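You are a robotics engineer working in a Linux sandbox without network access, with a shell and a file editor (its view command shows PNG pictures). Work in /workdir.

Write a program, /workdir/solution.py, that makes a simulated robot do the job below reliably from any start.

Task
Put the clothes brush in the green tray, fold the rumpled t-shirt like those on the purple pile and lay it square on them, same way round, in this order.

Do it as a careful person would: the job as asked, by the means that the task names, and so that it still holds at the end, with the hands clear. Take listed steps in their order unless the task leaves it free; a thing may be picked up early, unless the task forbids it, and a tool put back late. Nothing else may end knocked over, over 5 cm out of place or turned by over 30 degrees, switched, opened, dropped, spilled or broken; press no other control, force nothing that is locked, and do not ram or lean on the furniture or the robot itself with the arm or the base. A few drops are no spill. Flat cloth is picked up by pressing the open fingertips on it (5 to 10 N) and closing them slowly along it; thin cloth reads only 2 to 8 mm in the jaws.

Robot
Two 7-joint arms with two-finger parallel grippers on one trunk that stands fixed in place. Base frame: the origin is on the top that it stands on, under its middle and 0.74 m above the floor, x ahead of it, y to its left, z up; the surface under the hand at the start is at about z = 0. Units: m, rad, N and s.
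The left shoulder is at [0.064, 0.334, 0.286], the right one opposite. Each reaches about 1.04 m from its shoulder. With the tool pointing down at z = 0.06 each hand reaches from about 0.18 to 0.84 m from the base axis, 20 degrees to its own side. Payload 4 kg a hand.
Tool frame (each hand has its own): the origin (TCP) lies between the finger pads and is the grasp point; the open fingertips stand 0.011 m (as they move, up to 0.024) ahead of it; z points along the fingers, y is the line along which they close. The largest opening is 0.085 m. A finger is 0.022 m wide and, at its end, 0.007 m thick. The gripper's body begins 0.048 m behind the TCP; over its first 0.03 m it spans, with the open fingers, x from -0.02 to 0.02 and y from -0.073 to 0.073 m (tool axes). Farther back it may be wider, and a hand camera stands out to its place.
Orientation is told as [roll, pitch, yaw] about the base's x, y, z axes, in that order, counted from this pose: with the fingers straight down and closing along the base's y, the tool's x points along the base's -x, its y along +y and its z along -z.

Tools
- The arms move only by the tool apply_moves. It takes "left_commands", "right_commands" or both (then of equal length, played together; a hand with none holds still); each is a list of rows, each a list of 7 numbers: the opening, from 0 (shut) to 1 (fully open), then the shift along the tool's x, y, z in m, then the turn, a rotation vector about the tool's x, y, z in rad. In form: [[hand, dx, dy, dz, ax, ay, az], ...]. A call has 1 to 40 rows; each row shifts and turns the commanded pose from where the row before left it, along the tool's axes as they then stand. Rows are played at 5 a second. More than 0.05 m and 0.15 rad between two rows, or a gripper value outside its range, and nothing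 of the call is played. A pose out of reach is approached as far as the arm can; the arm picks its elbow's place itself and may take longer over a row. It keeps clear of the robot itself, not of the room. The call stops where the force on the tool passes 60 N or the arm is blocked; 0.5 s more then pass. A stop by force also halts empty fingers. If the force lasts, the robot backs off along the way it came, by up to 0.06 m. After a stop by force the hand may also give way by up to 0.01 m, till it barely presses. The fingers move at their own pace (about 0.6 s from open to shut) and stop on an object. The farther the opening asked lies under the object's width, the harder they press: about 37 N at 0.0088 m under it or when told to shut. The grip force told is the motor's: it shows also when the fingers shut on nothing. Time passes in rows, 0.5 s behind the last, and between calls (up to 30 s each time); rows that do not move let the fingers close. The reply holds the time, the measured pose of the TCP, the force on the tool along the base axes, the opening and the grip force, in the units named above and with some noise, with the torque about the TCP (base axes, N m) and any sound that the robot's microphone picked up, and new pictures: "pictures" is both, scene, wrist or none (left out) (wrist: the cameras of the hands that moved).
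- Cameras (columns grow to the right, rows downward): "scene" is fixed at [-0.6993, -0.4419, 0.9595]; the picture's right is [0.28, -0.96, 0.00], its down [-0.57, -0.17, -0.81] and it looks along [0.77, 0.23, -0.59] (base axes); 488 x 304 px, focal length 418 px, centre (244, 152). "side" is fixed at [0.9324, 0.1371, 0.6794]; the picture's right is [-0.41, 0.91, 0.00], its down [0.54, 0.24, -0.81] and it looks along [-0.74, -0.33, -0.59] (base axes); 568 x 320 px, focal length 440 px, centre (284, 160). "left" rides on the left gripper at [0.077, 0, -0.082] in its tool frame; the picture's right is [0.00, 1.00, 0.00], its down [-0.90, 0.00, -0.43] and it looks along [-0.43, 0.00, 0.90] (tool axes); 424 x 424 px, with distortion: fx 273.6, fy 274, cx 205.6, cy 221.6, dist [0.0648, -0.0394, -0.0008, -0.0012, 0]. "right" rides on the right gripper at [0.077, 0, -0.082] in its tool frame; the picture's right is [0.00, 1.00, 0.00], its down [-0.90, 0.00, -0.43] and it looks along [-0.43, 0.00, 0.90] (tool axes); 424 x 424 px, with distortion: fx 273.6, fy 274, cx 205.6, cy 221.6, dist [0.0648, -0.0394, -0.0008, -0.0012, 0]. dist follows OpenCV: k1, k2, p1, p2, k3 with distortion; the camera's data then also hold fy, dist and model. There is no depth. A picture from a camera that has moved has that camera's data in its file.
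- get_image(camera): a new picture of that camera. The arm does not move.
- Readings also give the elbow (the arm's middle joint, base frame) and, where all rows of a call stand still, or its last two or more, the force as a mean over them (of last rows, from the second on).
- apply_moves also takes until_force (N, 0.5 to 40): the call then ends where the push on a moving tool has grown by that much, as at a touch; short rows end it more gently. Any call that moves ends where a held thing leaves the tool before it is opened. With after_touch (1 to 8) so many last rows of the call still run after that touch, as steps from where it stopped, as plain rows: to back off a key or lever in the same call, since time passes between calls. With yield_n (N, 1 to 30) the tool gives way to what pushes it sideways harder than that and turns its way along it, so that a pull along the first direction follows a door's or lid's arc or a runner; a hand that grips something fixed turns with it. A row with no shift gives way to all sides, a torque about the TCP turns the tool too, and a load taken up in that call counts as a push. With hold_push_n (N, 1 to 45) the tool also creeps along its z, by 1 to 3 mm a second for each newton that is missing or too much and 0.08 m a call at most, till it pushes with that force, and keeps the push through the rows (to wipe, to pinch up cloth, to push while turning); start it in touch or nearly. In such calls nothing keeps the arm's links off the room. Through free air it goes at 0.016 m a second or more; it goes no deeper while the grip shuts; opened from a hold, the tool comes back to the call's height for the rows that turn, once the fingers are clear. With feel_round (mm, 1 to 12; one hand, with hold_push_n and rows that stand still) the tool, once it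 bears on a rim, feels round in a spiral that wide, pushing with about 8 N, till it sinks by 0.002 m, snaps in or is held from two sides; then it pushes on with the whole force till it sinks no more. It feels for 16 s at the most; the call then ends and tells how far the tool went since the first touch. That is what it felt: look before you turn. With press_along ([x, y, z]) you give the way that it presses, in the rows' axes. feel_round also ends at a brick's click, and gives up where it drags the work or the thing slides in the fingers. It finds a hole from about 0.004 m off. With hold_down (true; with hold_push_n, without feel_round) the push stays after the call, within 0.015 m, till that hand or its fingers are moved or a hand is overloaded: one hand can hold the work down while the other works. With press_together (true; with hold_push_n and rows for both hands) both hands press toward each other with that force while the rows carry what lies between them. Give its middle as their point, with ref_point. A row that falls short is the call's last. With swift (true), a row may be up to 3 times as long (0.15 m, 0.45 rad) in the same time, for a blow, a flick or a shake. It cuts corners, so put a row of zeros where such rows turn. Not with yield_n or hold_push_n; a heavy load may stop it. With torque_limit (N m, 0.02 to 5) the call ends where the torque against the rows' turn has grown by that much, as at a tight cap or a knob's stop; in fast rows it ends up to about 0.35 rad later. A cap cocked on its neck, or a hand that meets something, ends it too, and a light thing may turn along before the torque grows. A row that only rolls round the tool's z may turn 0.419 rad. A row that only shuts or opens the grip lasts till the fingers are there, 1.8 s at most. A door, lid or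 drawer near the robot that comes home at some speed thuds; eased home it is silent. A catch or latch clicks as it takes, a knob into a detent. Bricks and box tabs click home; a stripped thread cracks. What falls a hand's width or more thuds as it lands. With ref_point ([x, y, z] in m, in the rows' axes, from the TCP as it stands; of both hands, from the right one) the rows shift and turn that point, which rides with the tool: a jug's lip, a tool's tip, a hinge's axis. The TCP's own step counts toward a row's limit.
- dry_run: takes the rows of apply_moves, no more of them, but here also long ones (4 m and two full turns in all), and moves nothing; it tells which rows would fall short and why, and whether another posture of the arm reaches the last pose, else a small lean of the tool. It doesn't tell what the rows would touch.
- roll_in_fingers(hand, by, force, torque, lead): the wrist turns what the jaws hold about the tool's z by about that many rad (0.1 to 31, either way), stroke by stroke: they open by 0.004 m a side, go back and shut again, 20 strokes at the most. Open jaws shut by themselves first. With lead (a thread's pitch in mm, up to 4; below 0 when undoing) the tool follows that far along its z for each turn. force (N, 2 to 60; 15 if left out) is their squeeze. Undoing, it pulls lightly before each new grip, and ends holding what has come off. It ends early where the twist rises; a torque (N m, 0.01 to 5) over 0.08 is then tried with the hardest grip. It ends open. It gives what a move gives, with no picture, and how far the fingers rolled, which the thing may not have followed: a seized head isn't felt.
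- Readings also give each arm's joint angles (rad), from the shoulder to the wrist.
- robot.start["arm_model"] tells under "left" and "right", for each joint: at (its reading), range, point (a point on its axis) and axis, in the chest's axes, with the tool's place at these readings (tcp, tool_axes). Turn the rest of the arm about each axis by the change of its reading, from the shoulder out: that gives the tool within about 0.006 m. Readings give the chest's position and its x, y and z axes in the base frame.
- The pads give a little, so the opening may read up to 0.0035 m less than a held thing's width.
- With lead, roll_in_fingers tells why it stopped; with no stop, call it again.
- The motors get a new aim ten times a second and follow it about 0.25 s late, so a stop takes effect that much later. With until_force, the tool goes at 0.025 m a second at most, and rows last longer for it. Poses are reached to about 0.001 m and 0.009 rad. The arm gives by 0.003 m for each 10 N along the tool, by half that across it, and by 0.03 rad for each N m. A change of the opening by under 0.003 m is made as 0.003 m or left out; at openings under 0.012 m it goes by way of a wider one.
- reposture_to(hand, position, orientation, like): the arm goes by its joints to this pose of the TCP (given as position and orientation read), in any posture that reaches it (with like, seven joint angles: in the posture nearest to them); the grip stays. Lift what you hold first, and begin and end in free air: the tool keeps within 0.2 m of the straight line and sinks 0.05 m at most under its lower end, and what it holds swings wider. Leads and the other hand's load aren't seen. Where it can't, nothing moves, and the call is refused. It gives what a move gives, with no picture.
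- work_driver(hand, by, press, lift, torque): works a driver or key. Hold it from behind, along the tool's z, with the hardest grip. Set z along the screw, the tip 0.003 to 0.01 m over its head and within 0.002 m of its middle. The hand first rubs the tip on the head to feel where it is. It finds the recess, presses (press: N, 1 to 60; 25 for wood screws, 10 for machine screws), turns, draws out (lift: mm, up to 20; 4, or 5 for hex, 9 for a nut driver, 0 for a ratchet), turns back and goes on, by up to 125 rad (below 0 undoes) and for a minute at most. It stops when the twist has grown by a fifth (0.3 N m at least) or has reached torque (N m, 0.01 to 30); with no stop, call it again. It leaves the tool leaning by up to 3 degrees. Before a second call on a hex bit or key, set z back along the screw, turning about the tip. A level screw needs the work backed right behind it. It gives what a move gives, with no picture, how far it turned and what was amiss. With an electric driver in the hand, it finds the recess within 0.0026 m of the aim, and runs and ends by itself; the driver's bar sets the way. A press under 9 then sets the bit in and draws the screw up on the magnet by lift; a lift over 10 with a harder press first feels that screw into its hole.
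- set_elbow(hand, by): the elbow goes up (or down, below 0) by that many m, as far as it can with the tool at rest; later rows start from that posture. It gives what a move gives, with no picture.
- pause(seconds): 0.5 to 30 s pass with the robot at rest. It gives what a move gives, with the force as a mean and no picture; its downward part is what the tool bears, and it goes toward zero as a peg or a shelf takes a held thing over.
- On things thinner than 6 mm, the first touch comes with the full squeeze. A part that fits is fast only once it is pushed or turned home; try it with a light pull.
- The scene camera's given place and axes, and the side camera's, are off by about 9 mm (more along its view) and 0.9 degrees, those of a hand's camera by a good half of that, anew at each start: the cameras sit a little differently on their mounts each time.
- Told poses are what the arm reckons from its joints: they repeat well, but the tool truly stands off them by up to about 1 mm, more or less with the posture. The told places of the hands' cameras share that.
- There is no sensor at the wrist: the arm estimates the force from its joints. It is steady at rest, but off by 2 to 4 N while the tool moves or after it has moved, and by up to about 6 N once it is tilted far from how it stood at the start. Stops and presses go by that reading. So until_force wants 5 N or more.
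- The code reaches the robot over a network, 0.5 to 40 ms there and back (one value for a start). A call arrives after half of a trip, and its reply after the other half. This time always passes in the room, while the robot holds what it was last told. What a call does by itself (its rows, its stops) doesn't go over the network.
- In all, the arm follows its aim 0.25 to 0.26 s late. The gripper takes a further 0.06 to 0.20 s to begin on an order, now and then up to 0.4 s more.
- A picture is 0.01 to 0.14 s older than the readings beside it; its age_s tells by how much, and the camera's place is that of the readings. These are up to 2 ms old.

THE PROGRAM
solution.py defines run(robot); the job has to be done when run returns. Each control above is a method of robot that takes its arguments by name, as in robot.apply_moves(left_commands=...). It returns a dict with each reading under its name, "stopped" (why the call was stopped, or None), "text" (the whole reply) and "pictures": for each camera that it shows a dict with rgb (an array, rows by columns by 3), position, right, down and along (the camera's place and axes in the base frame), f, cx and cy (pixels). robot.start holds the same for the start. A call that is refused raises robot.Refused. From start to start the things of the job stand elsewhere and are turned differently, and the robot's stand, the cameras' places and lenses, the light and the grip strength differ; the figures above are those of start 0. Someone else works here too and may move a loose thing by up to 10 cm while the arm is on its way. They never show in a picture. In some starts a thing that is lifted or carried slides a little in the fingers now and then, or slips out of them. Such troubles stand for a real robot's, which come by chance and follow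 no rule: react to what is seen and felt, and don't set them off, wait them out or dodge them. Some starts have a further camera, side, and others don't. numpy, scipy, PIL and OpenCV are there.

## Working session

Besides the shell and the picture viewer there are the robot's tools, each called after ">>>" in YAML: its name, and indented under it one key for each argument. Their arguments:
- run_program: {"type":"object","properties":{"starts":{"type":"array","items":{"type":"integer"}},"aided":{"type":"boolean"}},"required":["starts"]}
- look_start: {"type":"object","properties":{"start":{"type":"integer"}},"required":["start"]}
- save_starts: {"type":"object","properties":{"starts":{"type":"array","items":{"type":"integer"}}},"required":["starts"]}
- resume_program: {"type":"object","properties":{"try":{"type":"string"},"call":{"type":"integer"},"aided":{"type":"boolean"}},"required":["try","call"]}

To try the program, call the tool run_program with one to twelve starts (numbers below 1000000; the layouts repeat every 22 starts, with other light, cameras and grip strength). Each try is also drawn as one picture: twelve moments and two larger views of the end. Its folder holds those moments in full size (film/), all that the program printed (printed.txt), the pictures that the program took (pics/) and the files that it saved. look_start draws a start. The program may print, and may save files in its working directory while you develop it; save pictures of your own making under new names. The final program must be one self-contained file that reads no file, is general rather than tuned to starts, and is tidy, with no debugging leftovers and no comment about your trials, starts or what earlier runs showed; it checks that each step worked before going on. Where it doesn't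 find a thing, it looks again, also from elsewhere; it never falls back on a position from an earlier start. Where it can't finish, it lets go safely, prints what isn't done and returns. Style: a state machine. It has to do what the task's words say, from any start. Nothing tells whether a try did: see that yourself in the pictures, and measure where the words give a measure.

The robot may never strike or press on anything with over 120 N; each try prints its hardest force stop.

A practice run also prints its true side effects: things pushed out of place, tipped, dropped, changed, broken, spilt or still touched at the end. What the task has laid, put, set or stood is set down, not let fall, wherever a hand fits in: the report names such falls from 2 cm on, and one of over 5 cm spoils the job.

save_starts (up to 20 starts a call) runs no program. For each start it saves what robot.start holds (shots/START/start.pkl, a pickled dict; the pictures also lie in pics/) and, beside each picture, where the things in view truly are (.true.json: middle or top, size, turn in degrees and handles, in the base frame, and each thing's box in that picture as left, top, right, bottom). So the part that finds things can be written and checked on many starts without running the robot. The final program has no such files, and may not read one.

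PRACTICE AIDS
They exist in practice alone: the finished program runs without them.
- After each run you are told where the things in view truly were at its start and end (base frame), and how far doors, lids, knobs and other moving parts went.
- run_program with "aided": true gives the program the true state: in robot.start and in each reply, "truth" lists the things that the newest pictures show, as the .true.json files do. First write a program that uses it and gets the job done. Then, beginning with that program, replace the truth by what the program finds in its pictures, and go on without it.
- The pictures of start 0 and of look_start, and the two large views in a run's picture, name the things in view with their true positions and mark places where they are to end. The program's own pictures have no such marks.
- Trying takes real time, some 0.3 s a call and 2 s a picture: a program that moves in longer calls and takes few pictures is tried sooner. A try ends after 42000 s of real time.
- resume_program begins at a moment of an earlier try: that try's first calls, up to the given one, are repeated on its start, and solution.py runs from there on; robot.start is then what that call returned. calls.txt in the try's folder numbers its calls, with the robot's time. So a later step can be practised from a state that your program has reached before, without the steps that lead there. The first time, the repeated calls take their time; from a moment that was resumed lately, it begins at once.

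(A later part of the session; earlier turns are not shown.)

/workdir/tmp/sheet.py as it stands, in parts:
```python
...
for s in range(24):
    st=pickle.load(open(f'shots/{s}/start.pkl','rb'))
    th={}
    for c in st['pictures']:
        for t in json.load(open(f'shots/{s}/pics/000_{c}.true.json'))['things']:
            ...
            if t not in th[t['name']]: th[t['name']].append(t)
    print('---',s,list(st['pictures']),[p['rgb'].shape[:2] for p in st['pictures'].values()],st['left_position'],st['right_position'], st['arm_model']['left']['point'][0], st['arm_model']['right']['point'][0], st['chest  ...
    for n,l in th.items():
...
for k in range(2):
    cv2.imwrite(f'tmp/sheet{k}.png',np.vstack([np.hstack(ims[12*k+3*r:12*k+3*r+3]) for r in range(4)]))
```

View /workdir/tmp/sheet0.png

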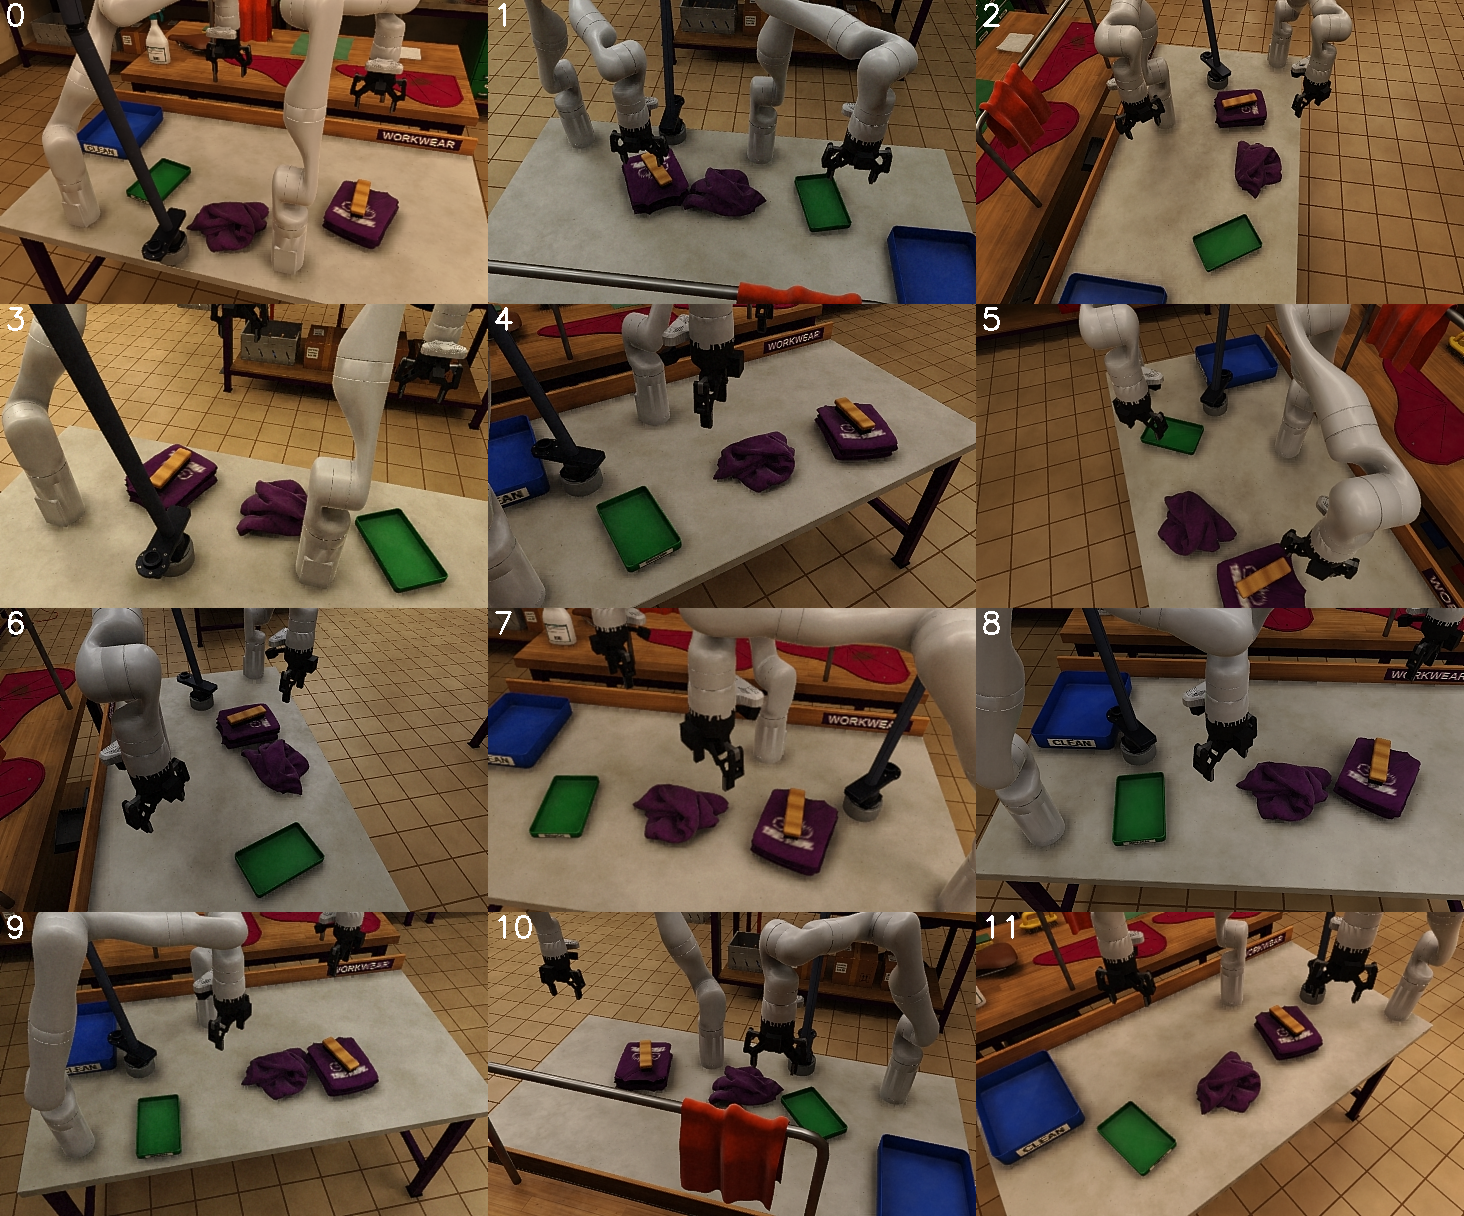

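View /workdir/tmp/sheet1.png

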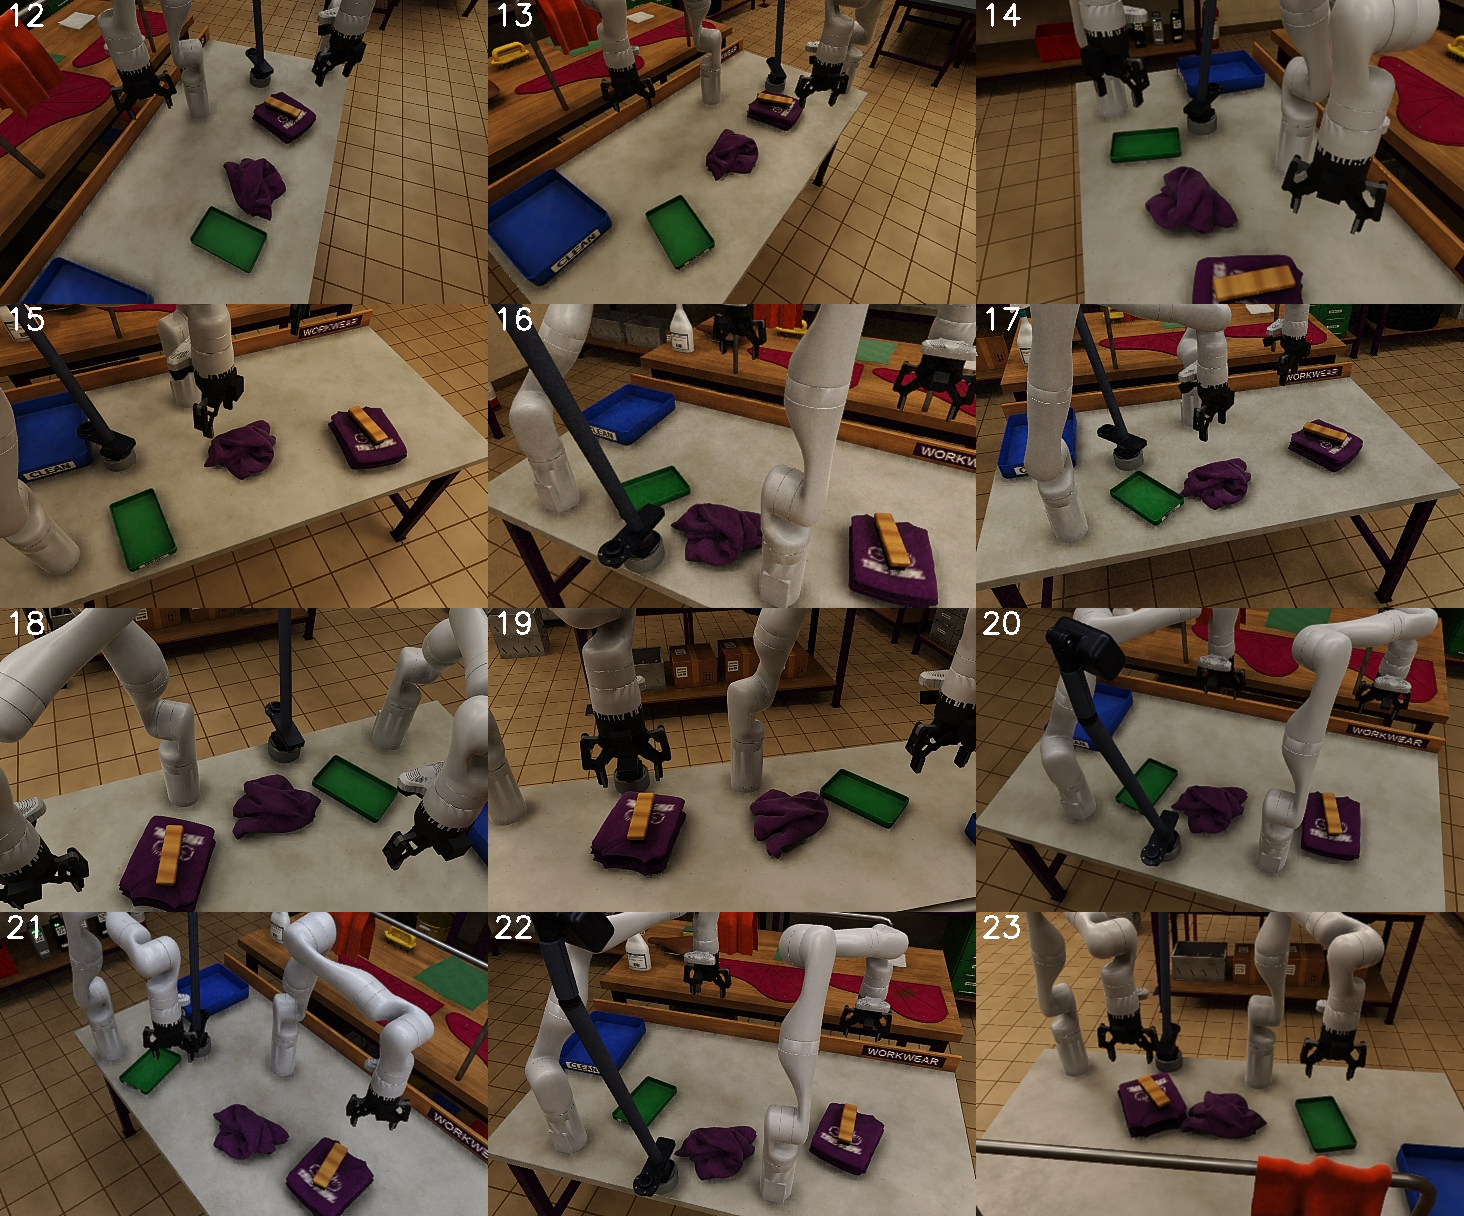

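```bash
cd /workdir; which gcc g++ cc clang tcc rustc go; python3 --version; python3 - <<'E'
import pkgutil
print([m.name for m in pkgutil.iter_modules() if 'site-packages' in str(m.module_finder.path) or 'dist-packages' in str(m.module_finder.path)])
E
df -h /workdir; lscpu | head -20
cat > tmp/ortho.py <<'E'
import pickle, json, numpy as np, cv2
def proj(p,P):
    d=P-p['position']
    x=d@p['right'];y=d@p['down'];z=d@p['along']
    z=np.where(z<0.02,np.nan,z)
    u=x/z;v=y/z
    if 'dist' in p:
        k1,k2,p1,p2,k3=p['dist']; r2=u*u+v*v
        f=1+k1*r2+k2*r2*r2
        f=np.where(r2>1.5,np.nan,f)
        u,v=u*f+2*p1*u*v+p2*(r2+2*u*u), v*f+p1*(r2+2*v*v)+2*p2*u*v
    return np.nan_to_num(u*p['f']+p['cx'],nan=-1),np.nan_to_num(v*p.get('fy',p['f'])+p['cy'],nan=-1)
ims=[]
xs=np.arange(1.3,-0.5,-0.005); ys=np.arange(1.2,-1.2,-0.005)
P=np.stack([*np.meshgrid(xs,ys,indexing='ij'),np.zeros((len(xs),len(ys)))],-1)
for s in range(22):
    st=pickle.load(open(f'shots/{s}/start.pkl','rb'))
    o=np.zeros(P.shape,np.uint8)
    for c in ['side','scene','left','right']:
        p=st['pictures'][c]
        u,v=proj(p,P)
        im=cv2.remap(p['rgb'],u.astype('f4'),v.astype('f4'),cv2.INTER_LINEAR)
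        m=im.sum(-1)>0
        if c in('left','right'): m&=v<260
        o[m]=im[m]
    o=o[:,:,::-1].copy()
    for y in (0,.33,-.33): cv2.circle(o,(int((1.2-y)/.005),int((1.3-(0.06 if y else 0))/.005)),9,(0,255,255),1)
    cv2.putText(o,str(s),(5,25),0,1,(255,255,255),2)
    ims.append(o)
ims+= [ims[0]*0]*2
for k in range(2):
    cv2.imwrite(f'tmp/sheet{k}.png',np.vstack([np.hstack(ims[12*k+3*r:12*k+3*r+3]) for r in range(4)]))
E
python3 tmp/ortho.py
```

```text
Python 3.13.15
['OpenGL', 'PIL', 'absl', 'etils', 'fsspec', 'glfw', 'importlib_resources', 'mujoco', 'numpy', 'scipy', 'typing_extensions', 'zipp']
Filesystem      Size  Used Avail Use% Mounted on
/dev/vda        252G  1.4G   80G   2% /which: no gcc in (/usr/local/sbin:/usr/local/bin:/usr/sbin:/usr/bin:/sbin:/bin)
which: no g++ in (/usr/local/sbin:/usr/local/bin:/usr/sbin:/usr/bin:/sbin:/bin)
which: no cc in (/usr/local/sbin:/usr/local/bin:/usr/sbin:/usr/bin:/sbin:/bin)
which: no clang in (/usr/local/sbin:/usr/local/bin:/usr/sbin:/usr/bin:/sbin:/bin)
which: no tcc in (/usr/local/sbin:/usr/local/bin:/usr/sbin:/usr/bin:/sbin:/bin)
which: no rustc in (/usr/local/sbin:/usr/local/bin:/usr/sbin:/usr/bin:/sbin:/bin)
which: no go in (/usr/local/sbin:/usr/local/bin:/usr/sbin:/usr/bin:/sbin:/bin)
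bash: lscpu: command not found
```

View /workdir/tmp/sheet0.png

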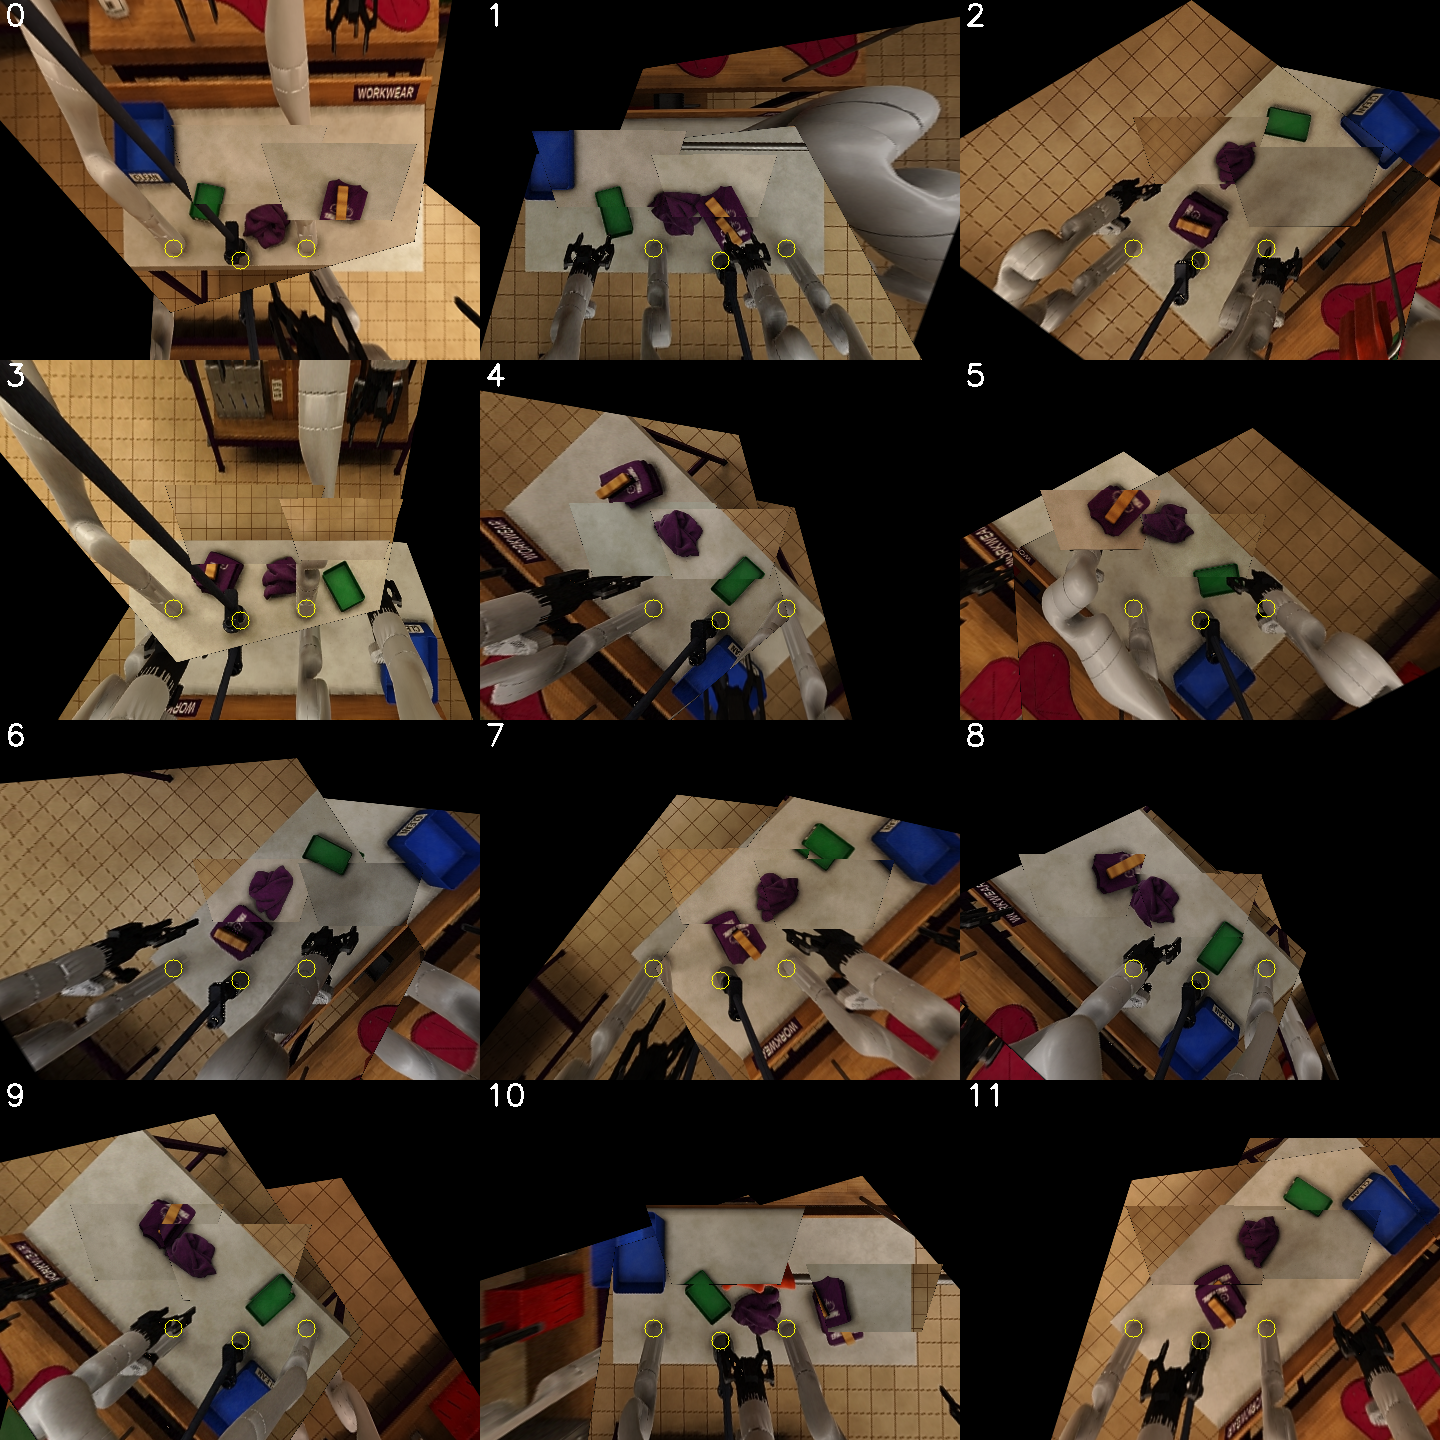

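```bash
cd /workdir; python3 -c "import mujoco; print(mujoco.__version__)"; cat > solution.py <<'E'
import numpy as np, time, pickle
from scipy.spatial.transform import Rotation as Rot
R0=np.diag([-1.,1,-1])
def ori(rpy): return Rot.from_euler('xyz',rpy).as_matrix()@R0
def tool(yaw=0,pitch=0,roll=0): return ori([roll,pitch,yaw])
class Arms:
    def __init__(s,robot):
        s.r=robot; s.last=robot.start
        s.p={h:np.array(robot.start[h+'_position']) for h in('left','right')}
        s.R={h:ori(robot.start[h+'_orientation']) for h in('left','right')}
        s.g={'left':1.,'right':1.}
    def move(s,h,p=None,R=None,g=None,step=0.045,**kw):
        p=s.p[h] if p is None else np.array(p,float); R=s.R[h] if R is None else R
        if g is not None: s.g[h]=g
        rv=Rot.from_matrix(s.R[h].T@R).as_rotvec()
        n=int(max(1,np.ceil(np.linalg.norm(p-s.p[h])/step),np.ceil(np.linalg.norm(rv)/0.14)))
        rows=[];Rc=s.R[h];d=(p-s.p[h])/n
        for i in range(n):
            rows.append([s.g[h],*(Rc.T@d),*(rv/n)]); Rc=Rc@Rot.from_rotvec(rv/n).as_matrix()
        t=time.time()
        s.last=s.r.apply_moves(**{h+'_commands':[[float(x) for x in r] for r in rows]},**kw)
        s.p[h]=p;s.R[h]=R
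        if s.last['stopped']:
            s.p[h]=np.array(s.last[h+'_position']); s.R[h]=ori(s.last[h+'_orientation'])
        print(h,np.round(p,3),'->',s.last[h+'_position'],s.last[h+'_ft_force'],s.last[h+'_grip_width'],s.last['stopped'],'t',s.last['t'],'real %.1f'%(time.time()-t))
        return s.last
def run(robot):
    a=Arms(robot)
    print([m for m in dir(robot) if not m.startswith('_')])
    print(robot.start.get('truth'))
    r=a.move('right',[0.28,-0.51,0.30],tool(0,0.445),pictures='wrist')
    print(r['text']); print(r['truth'])
    a.move('right',[0.286,-0.508,0.20],tool(np.radians(-5)))
    a.move('right',[0.286,-0.508,0.085],pictures='both')
    a.move('right',g=0.3)
    a.move('right',[0.286,-0.508,0.25])
    a.move('right',[0.55,-0.55,0.25])
    a.move('right',[0.55,-0.55,0.026])
    a.move('right',g=1)
    a.move('right',[0.55,-0.55,0.25])
    a.move('right',[0.28,-0.51,0.22],tool(0,0.445),pictures='wrist')
    a.move('right',[0.48,-0.51,0.12],tool(0,0.9),pictures='wrist')
    a.move('left',[0.4,0.3,0.35])
    a.move('right',[0.35,-0.14,0.30],tool(0,0.445))
    r=a.move('right',[0.2,-0.14,0.25],tool(0,0.445),pictures='wrist')
    print(r['truth'])
    a.move('right',[0.15,-0.14,0.2],tool(0))
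    a.move('right',[0.15,-0.14,0.03],pictures='both')
    a.move('right',g=0)
    a.move('right',[0.2,-0.14,0.3],pictures='both')
    r=a.move('right',[0.45,-0.14,0.6],pictures='both')
    print(r['truth'])
E
```

```text
3.10.0
```

>>> run_program:
  starts: [0]
  aided: true

```text
start 0: the program ran to its end; ended at 32 s after 19 calls; force stops 0; side effects: none; picture: runs/004_start0/film.png
truly, at the start (base frame, m): clothes brush middle [0.286, -0.508, 0.079], turned -95.0 degrees; green tray top [0.266, 0.164, 0.004], turned -102.0 degrees; small t-shirt middle [0.141, -0.14, 0.026], its own corners (two of the hem, then the upper outer ends) [[0.159, -0.145, 0.001], [0.122, -0.09, 0.001], [0.098, -0.055, 0.005], [0.211, -0.21, 0.001]], the middle of its top edge [0.134, -0.025, 0.001], 24% lying open; folded school t-shirt middle [0.279, -0.516, 0.052], turned -106.0 degrees; folded school t-shirt middle [0.279, -0.527, 0.031], turned -105.0 degrees; folded school t-shirt middle [0.286, -0.521, 0.01], turned -108.0 degrees
truly, at the end (base frame, m): clothes brush middle [0.551, -0.549, 0.017], turned -95.0 degrees; green tray top [0.266, 0.164, 0.004], turned -102.0 degrees; small t-shirt middle [0.141, -0.14, 0.026], its own corners (two of the hem, then the upper outer ends) [[0.159, -0.145, 0.001], [0.122, -0.09, 0.001], [0.098, -0.055, 0.005], [0.211, -0.21, 0.001]], the middle of its top edge [0.134, -0.025, 0.001], 24% lying open; laundry tray middle [0.51, 0.45, 0.03], turned 0.0 degrees; green tray middle [0.266, 0.164, 0.013], turned -102.0 degrees
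ush', 'centre': [0.551, -0.549, 0.017], 'size': [0.042, 0.15, 0.034], 'yaw': -95.0, 'tilt': 0, 'foot_top_z': [0.0, 0.034]}, {'name': 'green tray', 'top': [0.266, 0.164, 0.004], 'size': [0.118, 0.198], 'yaw': -102.0}, {'name': 'small t-shirt', 'centre': [0.141, -0.14, 0.026], 'corners': [[0.028, -0.11, 0.006], [0.083, -0.222, 0.031], [0.245, -0.225, 0.007], [0.169, -0.029, 0.008]], 'top_z': 0.073, 'own_corners': [[0.159, -0.145, 0.001], [0.122, -0.09, 0.001], [0.098, -0.055, 0.005], [0.211, -0.21, 0.001]], 'lies_open': 0.24, 'neck': [0.134, -0.025, 0.001]}, {'name': 'laundry tray', 'centre': [0.51, 0.45, 0.03], 'size': [0.31, 0.24, 0.06], 'yaw': 0.0, 'tilt': 0, 'foot_top_z': [0.0, 0.06]}, {'name': 'green tray', 'centre': [0.266, 0.164, 0.013], 'size': [0.13, 0.21, 0.025], 'yaw': -102.0, 'tilt': 0, 'foot_top_z': [0.0, 0.025]}, {'name': 'folded school t-shirt', 'centre': [0.279, -0.516, 0.052], 'size': [0.189, 0.229, 0.021], 'yaw': -106.0, 'tilt': 0, 'foot_top_z': [0.042, 0.062]}, {'name': 'folded school t-shirt', 'centre': [0.279, -0.527, 0.031], 'size': [0.189, 0.229, 0.021], 'yaw': -105.0, 'tilt': 0, 'foot_top_z': [0.018, 0.043]}]
right [ 0.15 -0.14  0.2 ] -> [0.1509, -0.1396, 0.2002] [0.7, 0.6, -0.2] 0.0851 None t 26.5 real 1.2
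right [ 0.15 -0.14  0.03] -> [0.1502, -0.1394, 0.1256] [-0.3, 0.3, 0.6] 0.0851 None t 27.5 real 1.8
right [ 0.15 -0.14  0.03] -> [0.1501, -0.1393, 0.1256] [-0.3, 0.3, 0.6] 0.0 None t 28.8 real 1.3
right [ 0.2  -0.14  0.3 ] -> [0.1997, -0.1396, 0.3962] [-0.2, 0.4, 0.4] 0.0 None t 30.7 real 2.8
right [ 0.45 -0.14  0.6 ] -> [0.2716, -0.1408, 0.4803] [-0.8, -0.3, -1.0] 0.0 None t 31.9 real 1.8
[{'name': 'clothes brush', 'centre': [0.551, -0.549, 0.017], 'size': [0.042, 0.15, 0.034], 'yaw': -95.0, 'tilt': 0, 'foot_top_z': [0.0, 0.034]}, {'name': 'green tray', 'top': [0.266, 0.164, 0.004], 'size': [0.118, 0.198], 'yaw': -102.0}, {'name': 'small t-shirt', 'centre': [0.141, -0.14, 0.026], 'corners': [[0.028, -0.11, 0.006], [0.083, -0.222, 0.031], [0.245, -0.225, 0.007], [0.169, -0.029, 0.008]], 'top_z': 0.073, 'own_corners': [[0.159, -0.145, 0.001], [0.122, -0.09, 0.001], [0.098, -0.055, 0.005], [0.211, -0.21, 0.001]], 'lies_open': 0.24, 'neck': [0.134, -0.025, 0.001]}, {'name': 'laundry tray', 'centre': [0.51, 0.45, 0.03], 'size': [0.31, 0.24, 0.06], 'yaw': 0.0, 'tilt': 0, 'foot_top_z': [0.0, 0.06]}, {'name': 'green tray', 'centre': [0.266, 0.164, 0.013], 'size': [0.13, 0.21, 0.025], 'yaw': -102.0, 'tilt': 0, 'foot_top_z': [0.0, 0.025]}]
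```

```bash
cd /workdir; cut -c1-400 runs/004_start0/printed.txt; ls runs/004_start0/ runs/004_start0/*/; cat runs/004_start0/calls.txt | cut -c1-200
```

```text
['Refused', 'start']
[{'name': 'clothes brush', 'centre': [0.286, -0.508, 0.079], 'size': [0.042, 0.15, 0.034], 'yaw': -95.0, 'tilt': 0, 'foot_top_z': [0.062, 0.096]}, {'name': 'green tray', 'top': [0.266, 0.164, 0.004], 'size': [0.118, 0.198], 'yaw': -102.0}, {'name': 'small t-shirt', 'centre': [0.141, -0.14, 0.026], 'corners': [[0.028, -0.11, 0.006], [0.083, -0.222, 0.031], [0.245, -0.225, 0.007], [0.169, -0.029, 0.
right [ 0.28 -0.51  0.3 ] -> [0.2799, -0.5097, 0.3002] [0.1, -1.2, 0.7] 0.0851 None t 1.5 real 1.9
t: 1.5
left_position: [0.4578, -0.0443, 0.3652]
left_orientation: [-0.002, -0.002, -0.002]
left_ft_force: [0.1, -0.1, 0.1]
left_moment: [-0.01, -0.02, -0.01]
left_grip_width: 0.0851
left_finger_force: 0.1
left_joint angles: [0.81, 0.586, 0.134, 0.862, -0.075, 1.695, 2.435]
left_elbow: [0.2249, 0.164, 0.6361]
right_position: [0.2799, -0.5097, 0.3002]
right_orientation: [0.002, 0.445, 0.0]
right_ft_force: [0.1, -1.2, 0.7]
right_moment: [0.34, -0.17, 0.0]
right_grip_width: 0.0851
right_finger_force: 0.1
right_joint angles: [-0.028, 0.267, 0.578, 1.709, 0.105, 1.578, -2.546]
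right_elbow: [0.174, -0.34, 0.6909]
right joints allow a turn about the tool's z of: [0.524, -5.934]
chest position: [-0.0001, -0.0, 0.2857]
chest axes: [[1.0, 0.0, 0.0], [0.0, 1.0, 0.0], [0.0, 0.0, 1.0]]
[{'name': 'clothes brush', 'centre': [0.286, -0.508, 0.079], 'size': [0.042, 0.15, 0.034], 'yaw': -95.0, 'tilt': 0, 'foot_top_z': [0.062, 0.096]}, {'name': 'green tray', 'top': [0.266, 0.164, 0.004], 'size': [0.118, 0.198], 'yaw': -102.0}, {'name': 'small t-shirt', 'centre': [0.141, -0.14, 0.026], 'corners': [[0.028, -0.11, 0.006], [0.083, -0.222, 0.031], [0.245, -0.225, 0.007], [0.169, -0.029, 0.
right [ 0.286 -0.508  0.2  ] -> [0.2856, -0.5082, 0.2004] [-0.9, 0.6, 0.6] 0.0851 None t 2.8 real 1.1
right [ 0.286 -0.508  0.085] -> [0.2852, -0.5077, 0.0848] [-0.1, -0.1, -0.1] 0.0851 None t 4.0 real 1.6
right [ 0.286 -0.508  0.085] -> [0.285, -0.5075, 0.085] [0.0, 0.1, 0.3] 0.0416 None t 5.3 real 2.1
right [ 0.286 -0.508  0.25 ] -> [0.2859, -0.5075, 0.2503] [-0.3, -0.4, -2.1] 0.0416 None t 6.6 real 2.3
right [ 0.55 -0.55  0.25] -> [0.5491, -0.5496, 0.2503] [-0.7, 0.3, -1.0] 0.0416 None t 9.1 real 2.9
right [ 0.55  -0.55   0.026] -> [0.5496, -0.5495, 0.0263] [0.1, 0.2, 0.2] 0.0416 None t 11.4 real 2.8
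right [ 0.55  -0.55   0.026] -> [0.5503, -0.5493, 0.0259] [-0.1, -0.1, 0.9] 0.0851 None t 12.5 real 1.0
right [ 0.55 -0.55  0.25] -> [0.5495, -0.5496, 0.2507] [-0.9, -0.6, -0.1] 0.0851 None t 14.2 real 1.3
right [ 0.28 -0.51  0.22] -> [0.2793, -0.5091, 0.2202] [-0.1, 0.2, 0.4] 0.0851 None t 16.3 real 2.1
right [ 0.48 -0.51  0.12] -> [0.4798, -0.5099, 0.1205] [-0.3, 0.5, 0.8] 0.0851 None t 18.0 real 2.0
left [0.4  0.3  0.35] -> [0.4, 0.2998, 0.35] [-0.3, 1.5, 0.0] 0.0851 None t 21.1 real 2.4
right [ 0.35 -0.14  0.3 ] -> [0.3499, -0.1394, 0.3005] [-0.9, -1.0, -0.3] 0.0851 None t 23.8 real 2.4
right [ 0.2  -0.14  0.25] -> [0.1996, -0.1396, 0.2505] [-0.1, 1.5, 0.4] 0.0851 None t 25.2 real 1.5
[{'name': 'clothes brush', 'centre': [0.551, -0.549, 0.017], 'size': [0.042, 0.15, 0.034], 'yaw': -95.0, 'tilt': 0, 'foot_top_z': [0.0, 0.034]}, {'name': 'green tray', 'top': [0.266, 0.164, 0.004], 'size': [0.118, 0.198], 'yaw': -102.0}, {'name': 'small t-shirt', 'centre': [0.141, -0.14, 0.026], 'corners': [[0.028, -0.11, 0.006], [0.083, -0.222, 0.031], [0.245, -0.225, 0.007], [0.169, -0.029, 0.00
right [ 0.15 -0.14  0.2 ] -> [0.1509, -0.1396, 0.2002] [0.7, 0.6, -0.2] 0.0851 None t 26.5 real 1.2
right [ 0.15 -0.14  0.03] -> [0.1502, -0.1394, 0.1256] [-0.3, 0.3, 0.6] 0.0851 None t 27.5 real 1.8
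right [ 0.15 -0.14  0.03] -> [0.1501, -0.1393, 0.1256] [-0.3, 0.3, 0.6] 0.0 None t 28.8 real 1.3
right [ 0.2  -0.14  0.3 ] -> [0.1997, -0.1396, 0.3962] [-0.2, 0.4, 0.4] 0.0 None t 30.7 real 2.8
right [ 0.45 -0.14  0.6 ] -> [0.2716, -0.1408, 0.4803] [-0.8, -0.3, -1.0] 0.0 None t 31.9 real 1.8
[{'name': 'clothes brush', 'centre': [0.551, -0.549, 0.017], 'size': [0.042, 0.15, 0.034], 'yaw': -95.0, 'tilt': 0, 'foot_top_z': [0.0, 0.034]}, {'name': 'green tray', 'top': [0.266, 0.164, 0.004], 'size': [0.118, 0.198], 'yaw': -102.0}, {'name': 'small t-shirt', 'centre': [0.141, -0.14, 0.026], 'corners': [[0.028, -0.11, 0.006], [0.083, -0.222, 0.031], [0.245, -0.225, 0.007], [0.169, -0.029, 0.00
runs/004_start0/:
calls.txt
film
film.png
pics
printed.txt
solution.py

runs/004_start0/film/:
00_0s.png
01_4s.png
02_9s.png
03_9s.png
04_14s.png
05_21s.png
06_26s.png
07_27s.png
08_31s.png
09_31s.png
10_32s.png
11_32s.png

runs/004_start0/pics/:
000_left.json
000_left.png
000_right.json
000_right.png
000_scene.json
000_scene.png
000_side.json
000_side.png
001_right.json
001_right.png
003_right.json
003_right.png
003_scene.json
003_scene.png
012_right.json
012_right.png
013_right.json
013_right.png
017_right.json
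017_right.png
020_right.json
020_right.png
020_scene.json
020_scene.png
022_right.json
022_right.png
022_scene.json
022_scene.png
023_right.json
023_right.png
023_scene.json
023_scene.png
1 1.5 s apply_moves
2 2.8 s apply_moves
3 4.0 s apply_moves
4 5.3 s apply_moves
5 6.6 s apply_moves
6 9.1 s apply_moves
7 11.4 s apply_moves
8 12.5 s apply_moves
9 14.2 s apply_moves
10 16.3 s apply_moves
11 18.0 s apply_moves
12 21.1 s apply_moves
13 23.8 s apply_moves
14 25.2 s apply_moves
15 26.5 s apply_moves
16 27.5 s apply_moves
17 28.8 s apply_moves
18 30.7 s apply_moves
19 31.9 s apply_moves
```

View /workdir/runs/004_start0/film.png

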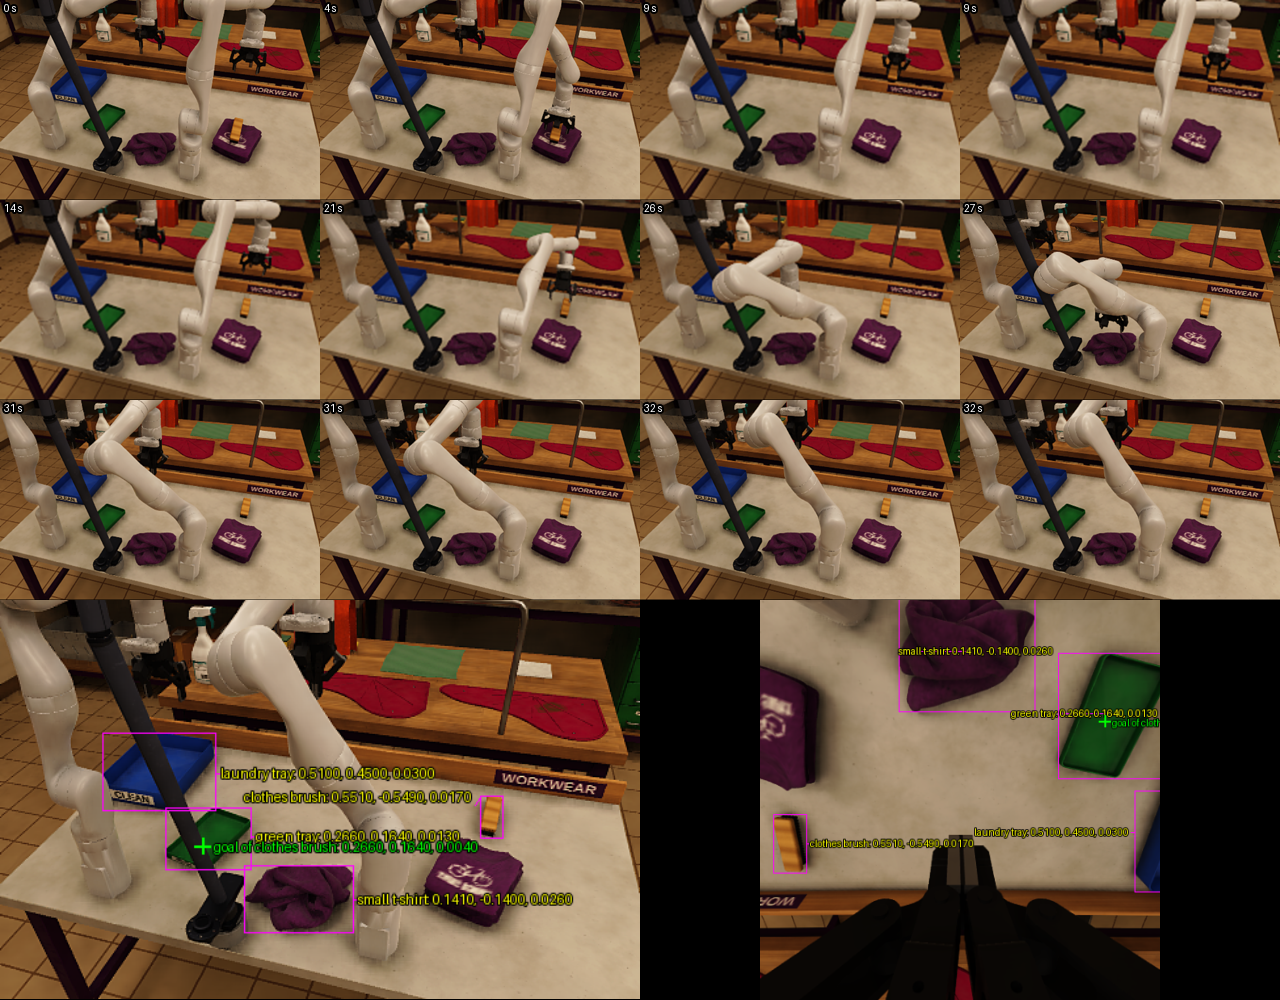

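```bash
cd /workdir; python3 -c "
import cv2,numpy as np
ims=[cv2.resize(cv2.imread(f'runs/004_start0/pics/{n}.png'),None,fx=1.8,fy=1.8,interpolation=cv2.INTER_CUBIC) for n in ['001_right','012_right','013_right','017_right']]
o=np.vstack([np.hstack(ims[:2]),np.hstack(ims[2:])]); o=(255*(o/255.)**0.7).astype('u1')
cv2.imwrite('tmp/a.png',o)"
```

```text
(no output)
```

View /workdir/tmp/a.png

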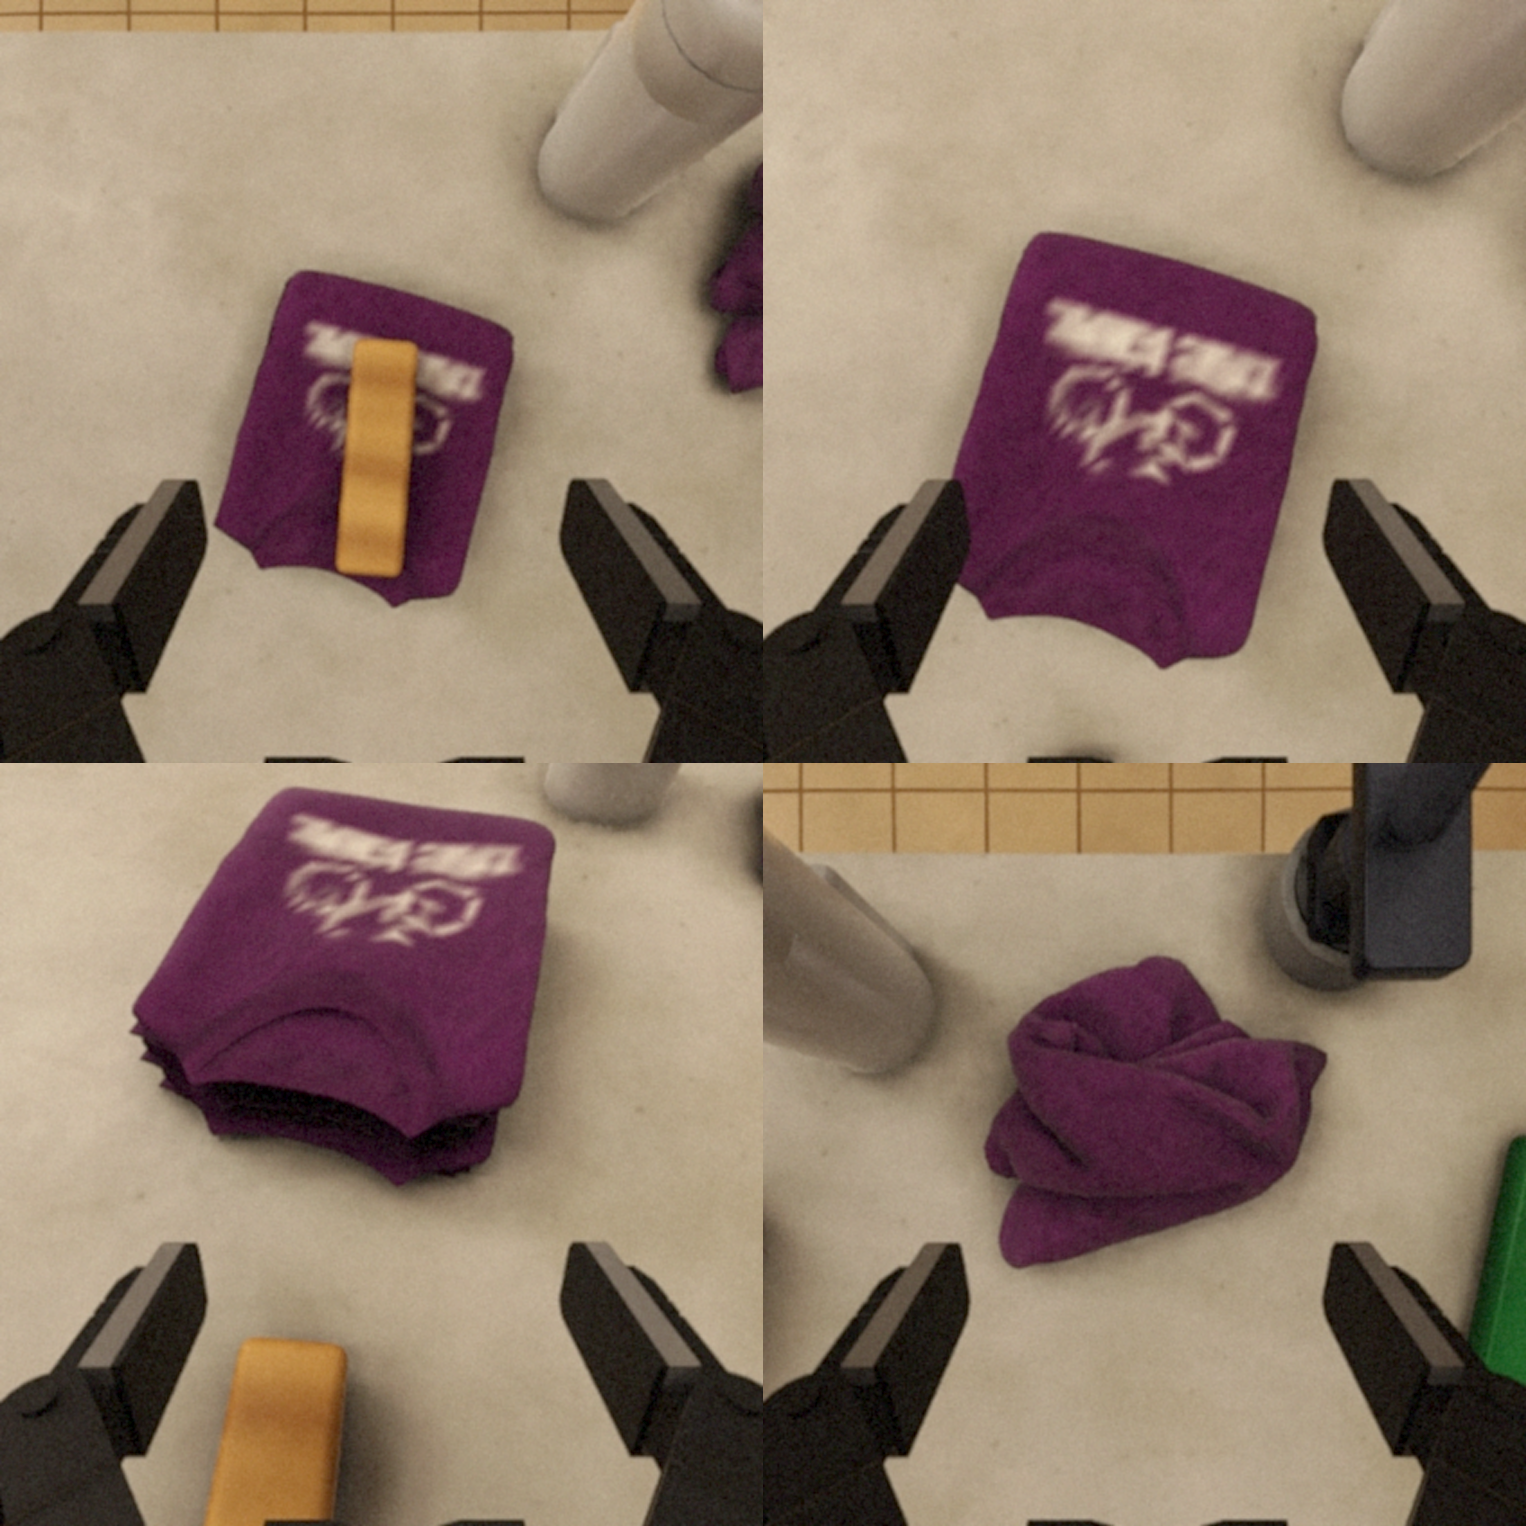

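```bash
cd /workdir; mkdir -p dev; cat > dev/base.py <<'E'
import numpy as np, time, pickle, os, cv2
from scipy.spatial.transform import Rotation as Rot
R0=np.diag([-1.,1,-1])
H=('left','right')
def ori(rpy): return Rot.from_euler('xyz',rpy).as_matrix()@R0
def tool(yaw=0,pitch=0,roll=0): return ori([roll,pitch,yaw])
def shirt(r):
    for t in r.get('truth') or []:
        if t['name']=='small t-shirt': return t
class Arms:
    def __init__(s,robot):
        s.r=robot; s.last=robot.start; s.n=0
        s.p={h:np.array(robot.start[h+'_position']) for h in H}
        s.R={h:ori(robot.start[h+'_orientation']) for h in H}
        s.g={h:(1. if robot.start[h+'_grip_width']>0.08 else 0. if robot.start[h+'_finger_force']>5 else robot.start[h+'_grip_width']/0.085) for h in H}
    def sync(s,force=False):
        for h in H:
            p=np.array(s.last[h+'_position']); R=ori(s.last[h+'_orientation'])
            if force or np.linalg.norm(p-s.p[h])>0.004 or Rot.from_matrix(R.T@s.R[h]).magnitude()>0.03:
                s.p[h]=p; s.R[h]=R
    def play(s,paths,**kw):
        n=len(next(iter(paths.values())))
        for k in range(0,n,40):
            cmd={}
            for h,path in paths.items():
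                rows=[]
                for p,R,g in path[k:k+40]:
                    rows.append([float(x) for x in [g,*(s.R[h].T@(p-s.p[h])),*Rot.from_matrix(s.R[h].T@R).as_rotvec()]])
                    s.p[h]=p; s.R[h]=R; s.g[h]=g
                cmd[h+'_commands']=rows
            t=time.time(); t0=s.last['t']
            s.last=s.r.apply_moves(**cmd,**kw); s.n+=1
            for h in paths: print(s.n,h,np.round(s.p[h],3),'->',s.last[h+'_position'],s.last[h+'_orientation'],'F',s.last[h+'_ft_force'],'w',s.last[h+'_grip_width'],s.last['stopped'],'t',s.last['t'],'sim %.1f real %.1f'%(s.last['t']-t0,time.time()-t))
            extra=[l for l in s.last['text'].split('\n') if not l.startswith(('t:','left_','right_','chest','left joints','right joints'))]
            if extra: print('   ',extra)
            s.sync()
            if s.last['stopped']: break
        return s.last
    def go(s,step=0.045,turn=0.14,n=1,**kw):
        tg={h:kw.pop(h) for h in H if h in kw}
        T={}
        for h,t in tg.items():
            p,R,g=(list(t)+[None]*3)[:3]
            p=s.p[h] if p is None else np.array(p,float); R=s.R[h] if R is None else R; g=s.g[h] if g is None else g
            rv=Rot.from_matrix(s.R[h].T@R).as_rotvec(); T[h]=(p,rv,g)
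            n=int(max(n,np.ceil(np.linalg.norm(p-s.p[h])/step),np.ceil(np.linalg.norm(rv)/turn)))
        return s.play({h:[(s.p[h]+(p-s.p[h])*u,s.R[h]@Rot.from_rotvec(rv*u).as_matrix(),s.g[h]+(g-s.g[h])*u) for u in np.arange(1,n+1)/n] for h,(p,rv,g) in T.items()},**kw)
    def move(s,h,p=None,R=None,g=None,**kw): return s.go(**{h:(p,R,g)},**kw)
    def snap(s,*cams):
        for c in cams:
            t=time.time(); r=s.r.get_image(camera=c); print('snap',c,'real %.1f'%(time.time()-t), {k:v for k,v in (shirt(r) or {}).items() if k in('own_corners','neck','lies_open','centre')})
        return r
E
cat > tmp/e.py <<'E'
def run(robot):
    a=Arms(robot)
    print(os.getcwd(), os.path.exists('/workdir/dev'))
    a.go(left=([0.432,0.203,0.2],tool(0)),right=([0.35,-0.3,0.35],tool(0)))
    a.move('left',[0.432,0.203,0.04],g=0.6)
    a.move('left',g=0)
    a.move('left',[0.432,0.203,0.6])
    a.move('right',[0.43,-0.2,0.35],tool(np.pi/2,-1.9))
    a.snap('right','scene','side')
    a.r.pause(seconds=2)
    a.snap('right')
    a.move('left',None,tool(1.2))
    a.snap('right','scene','side')
E
cat dev/base.py tmp/e.py > solution.py
```

```text
(no output)
```

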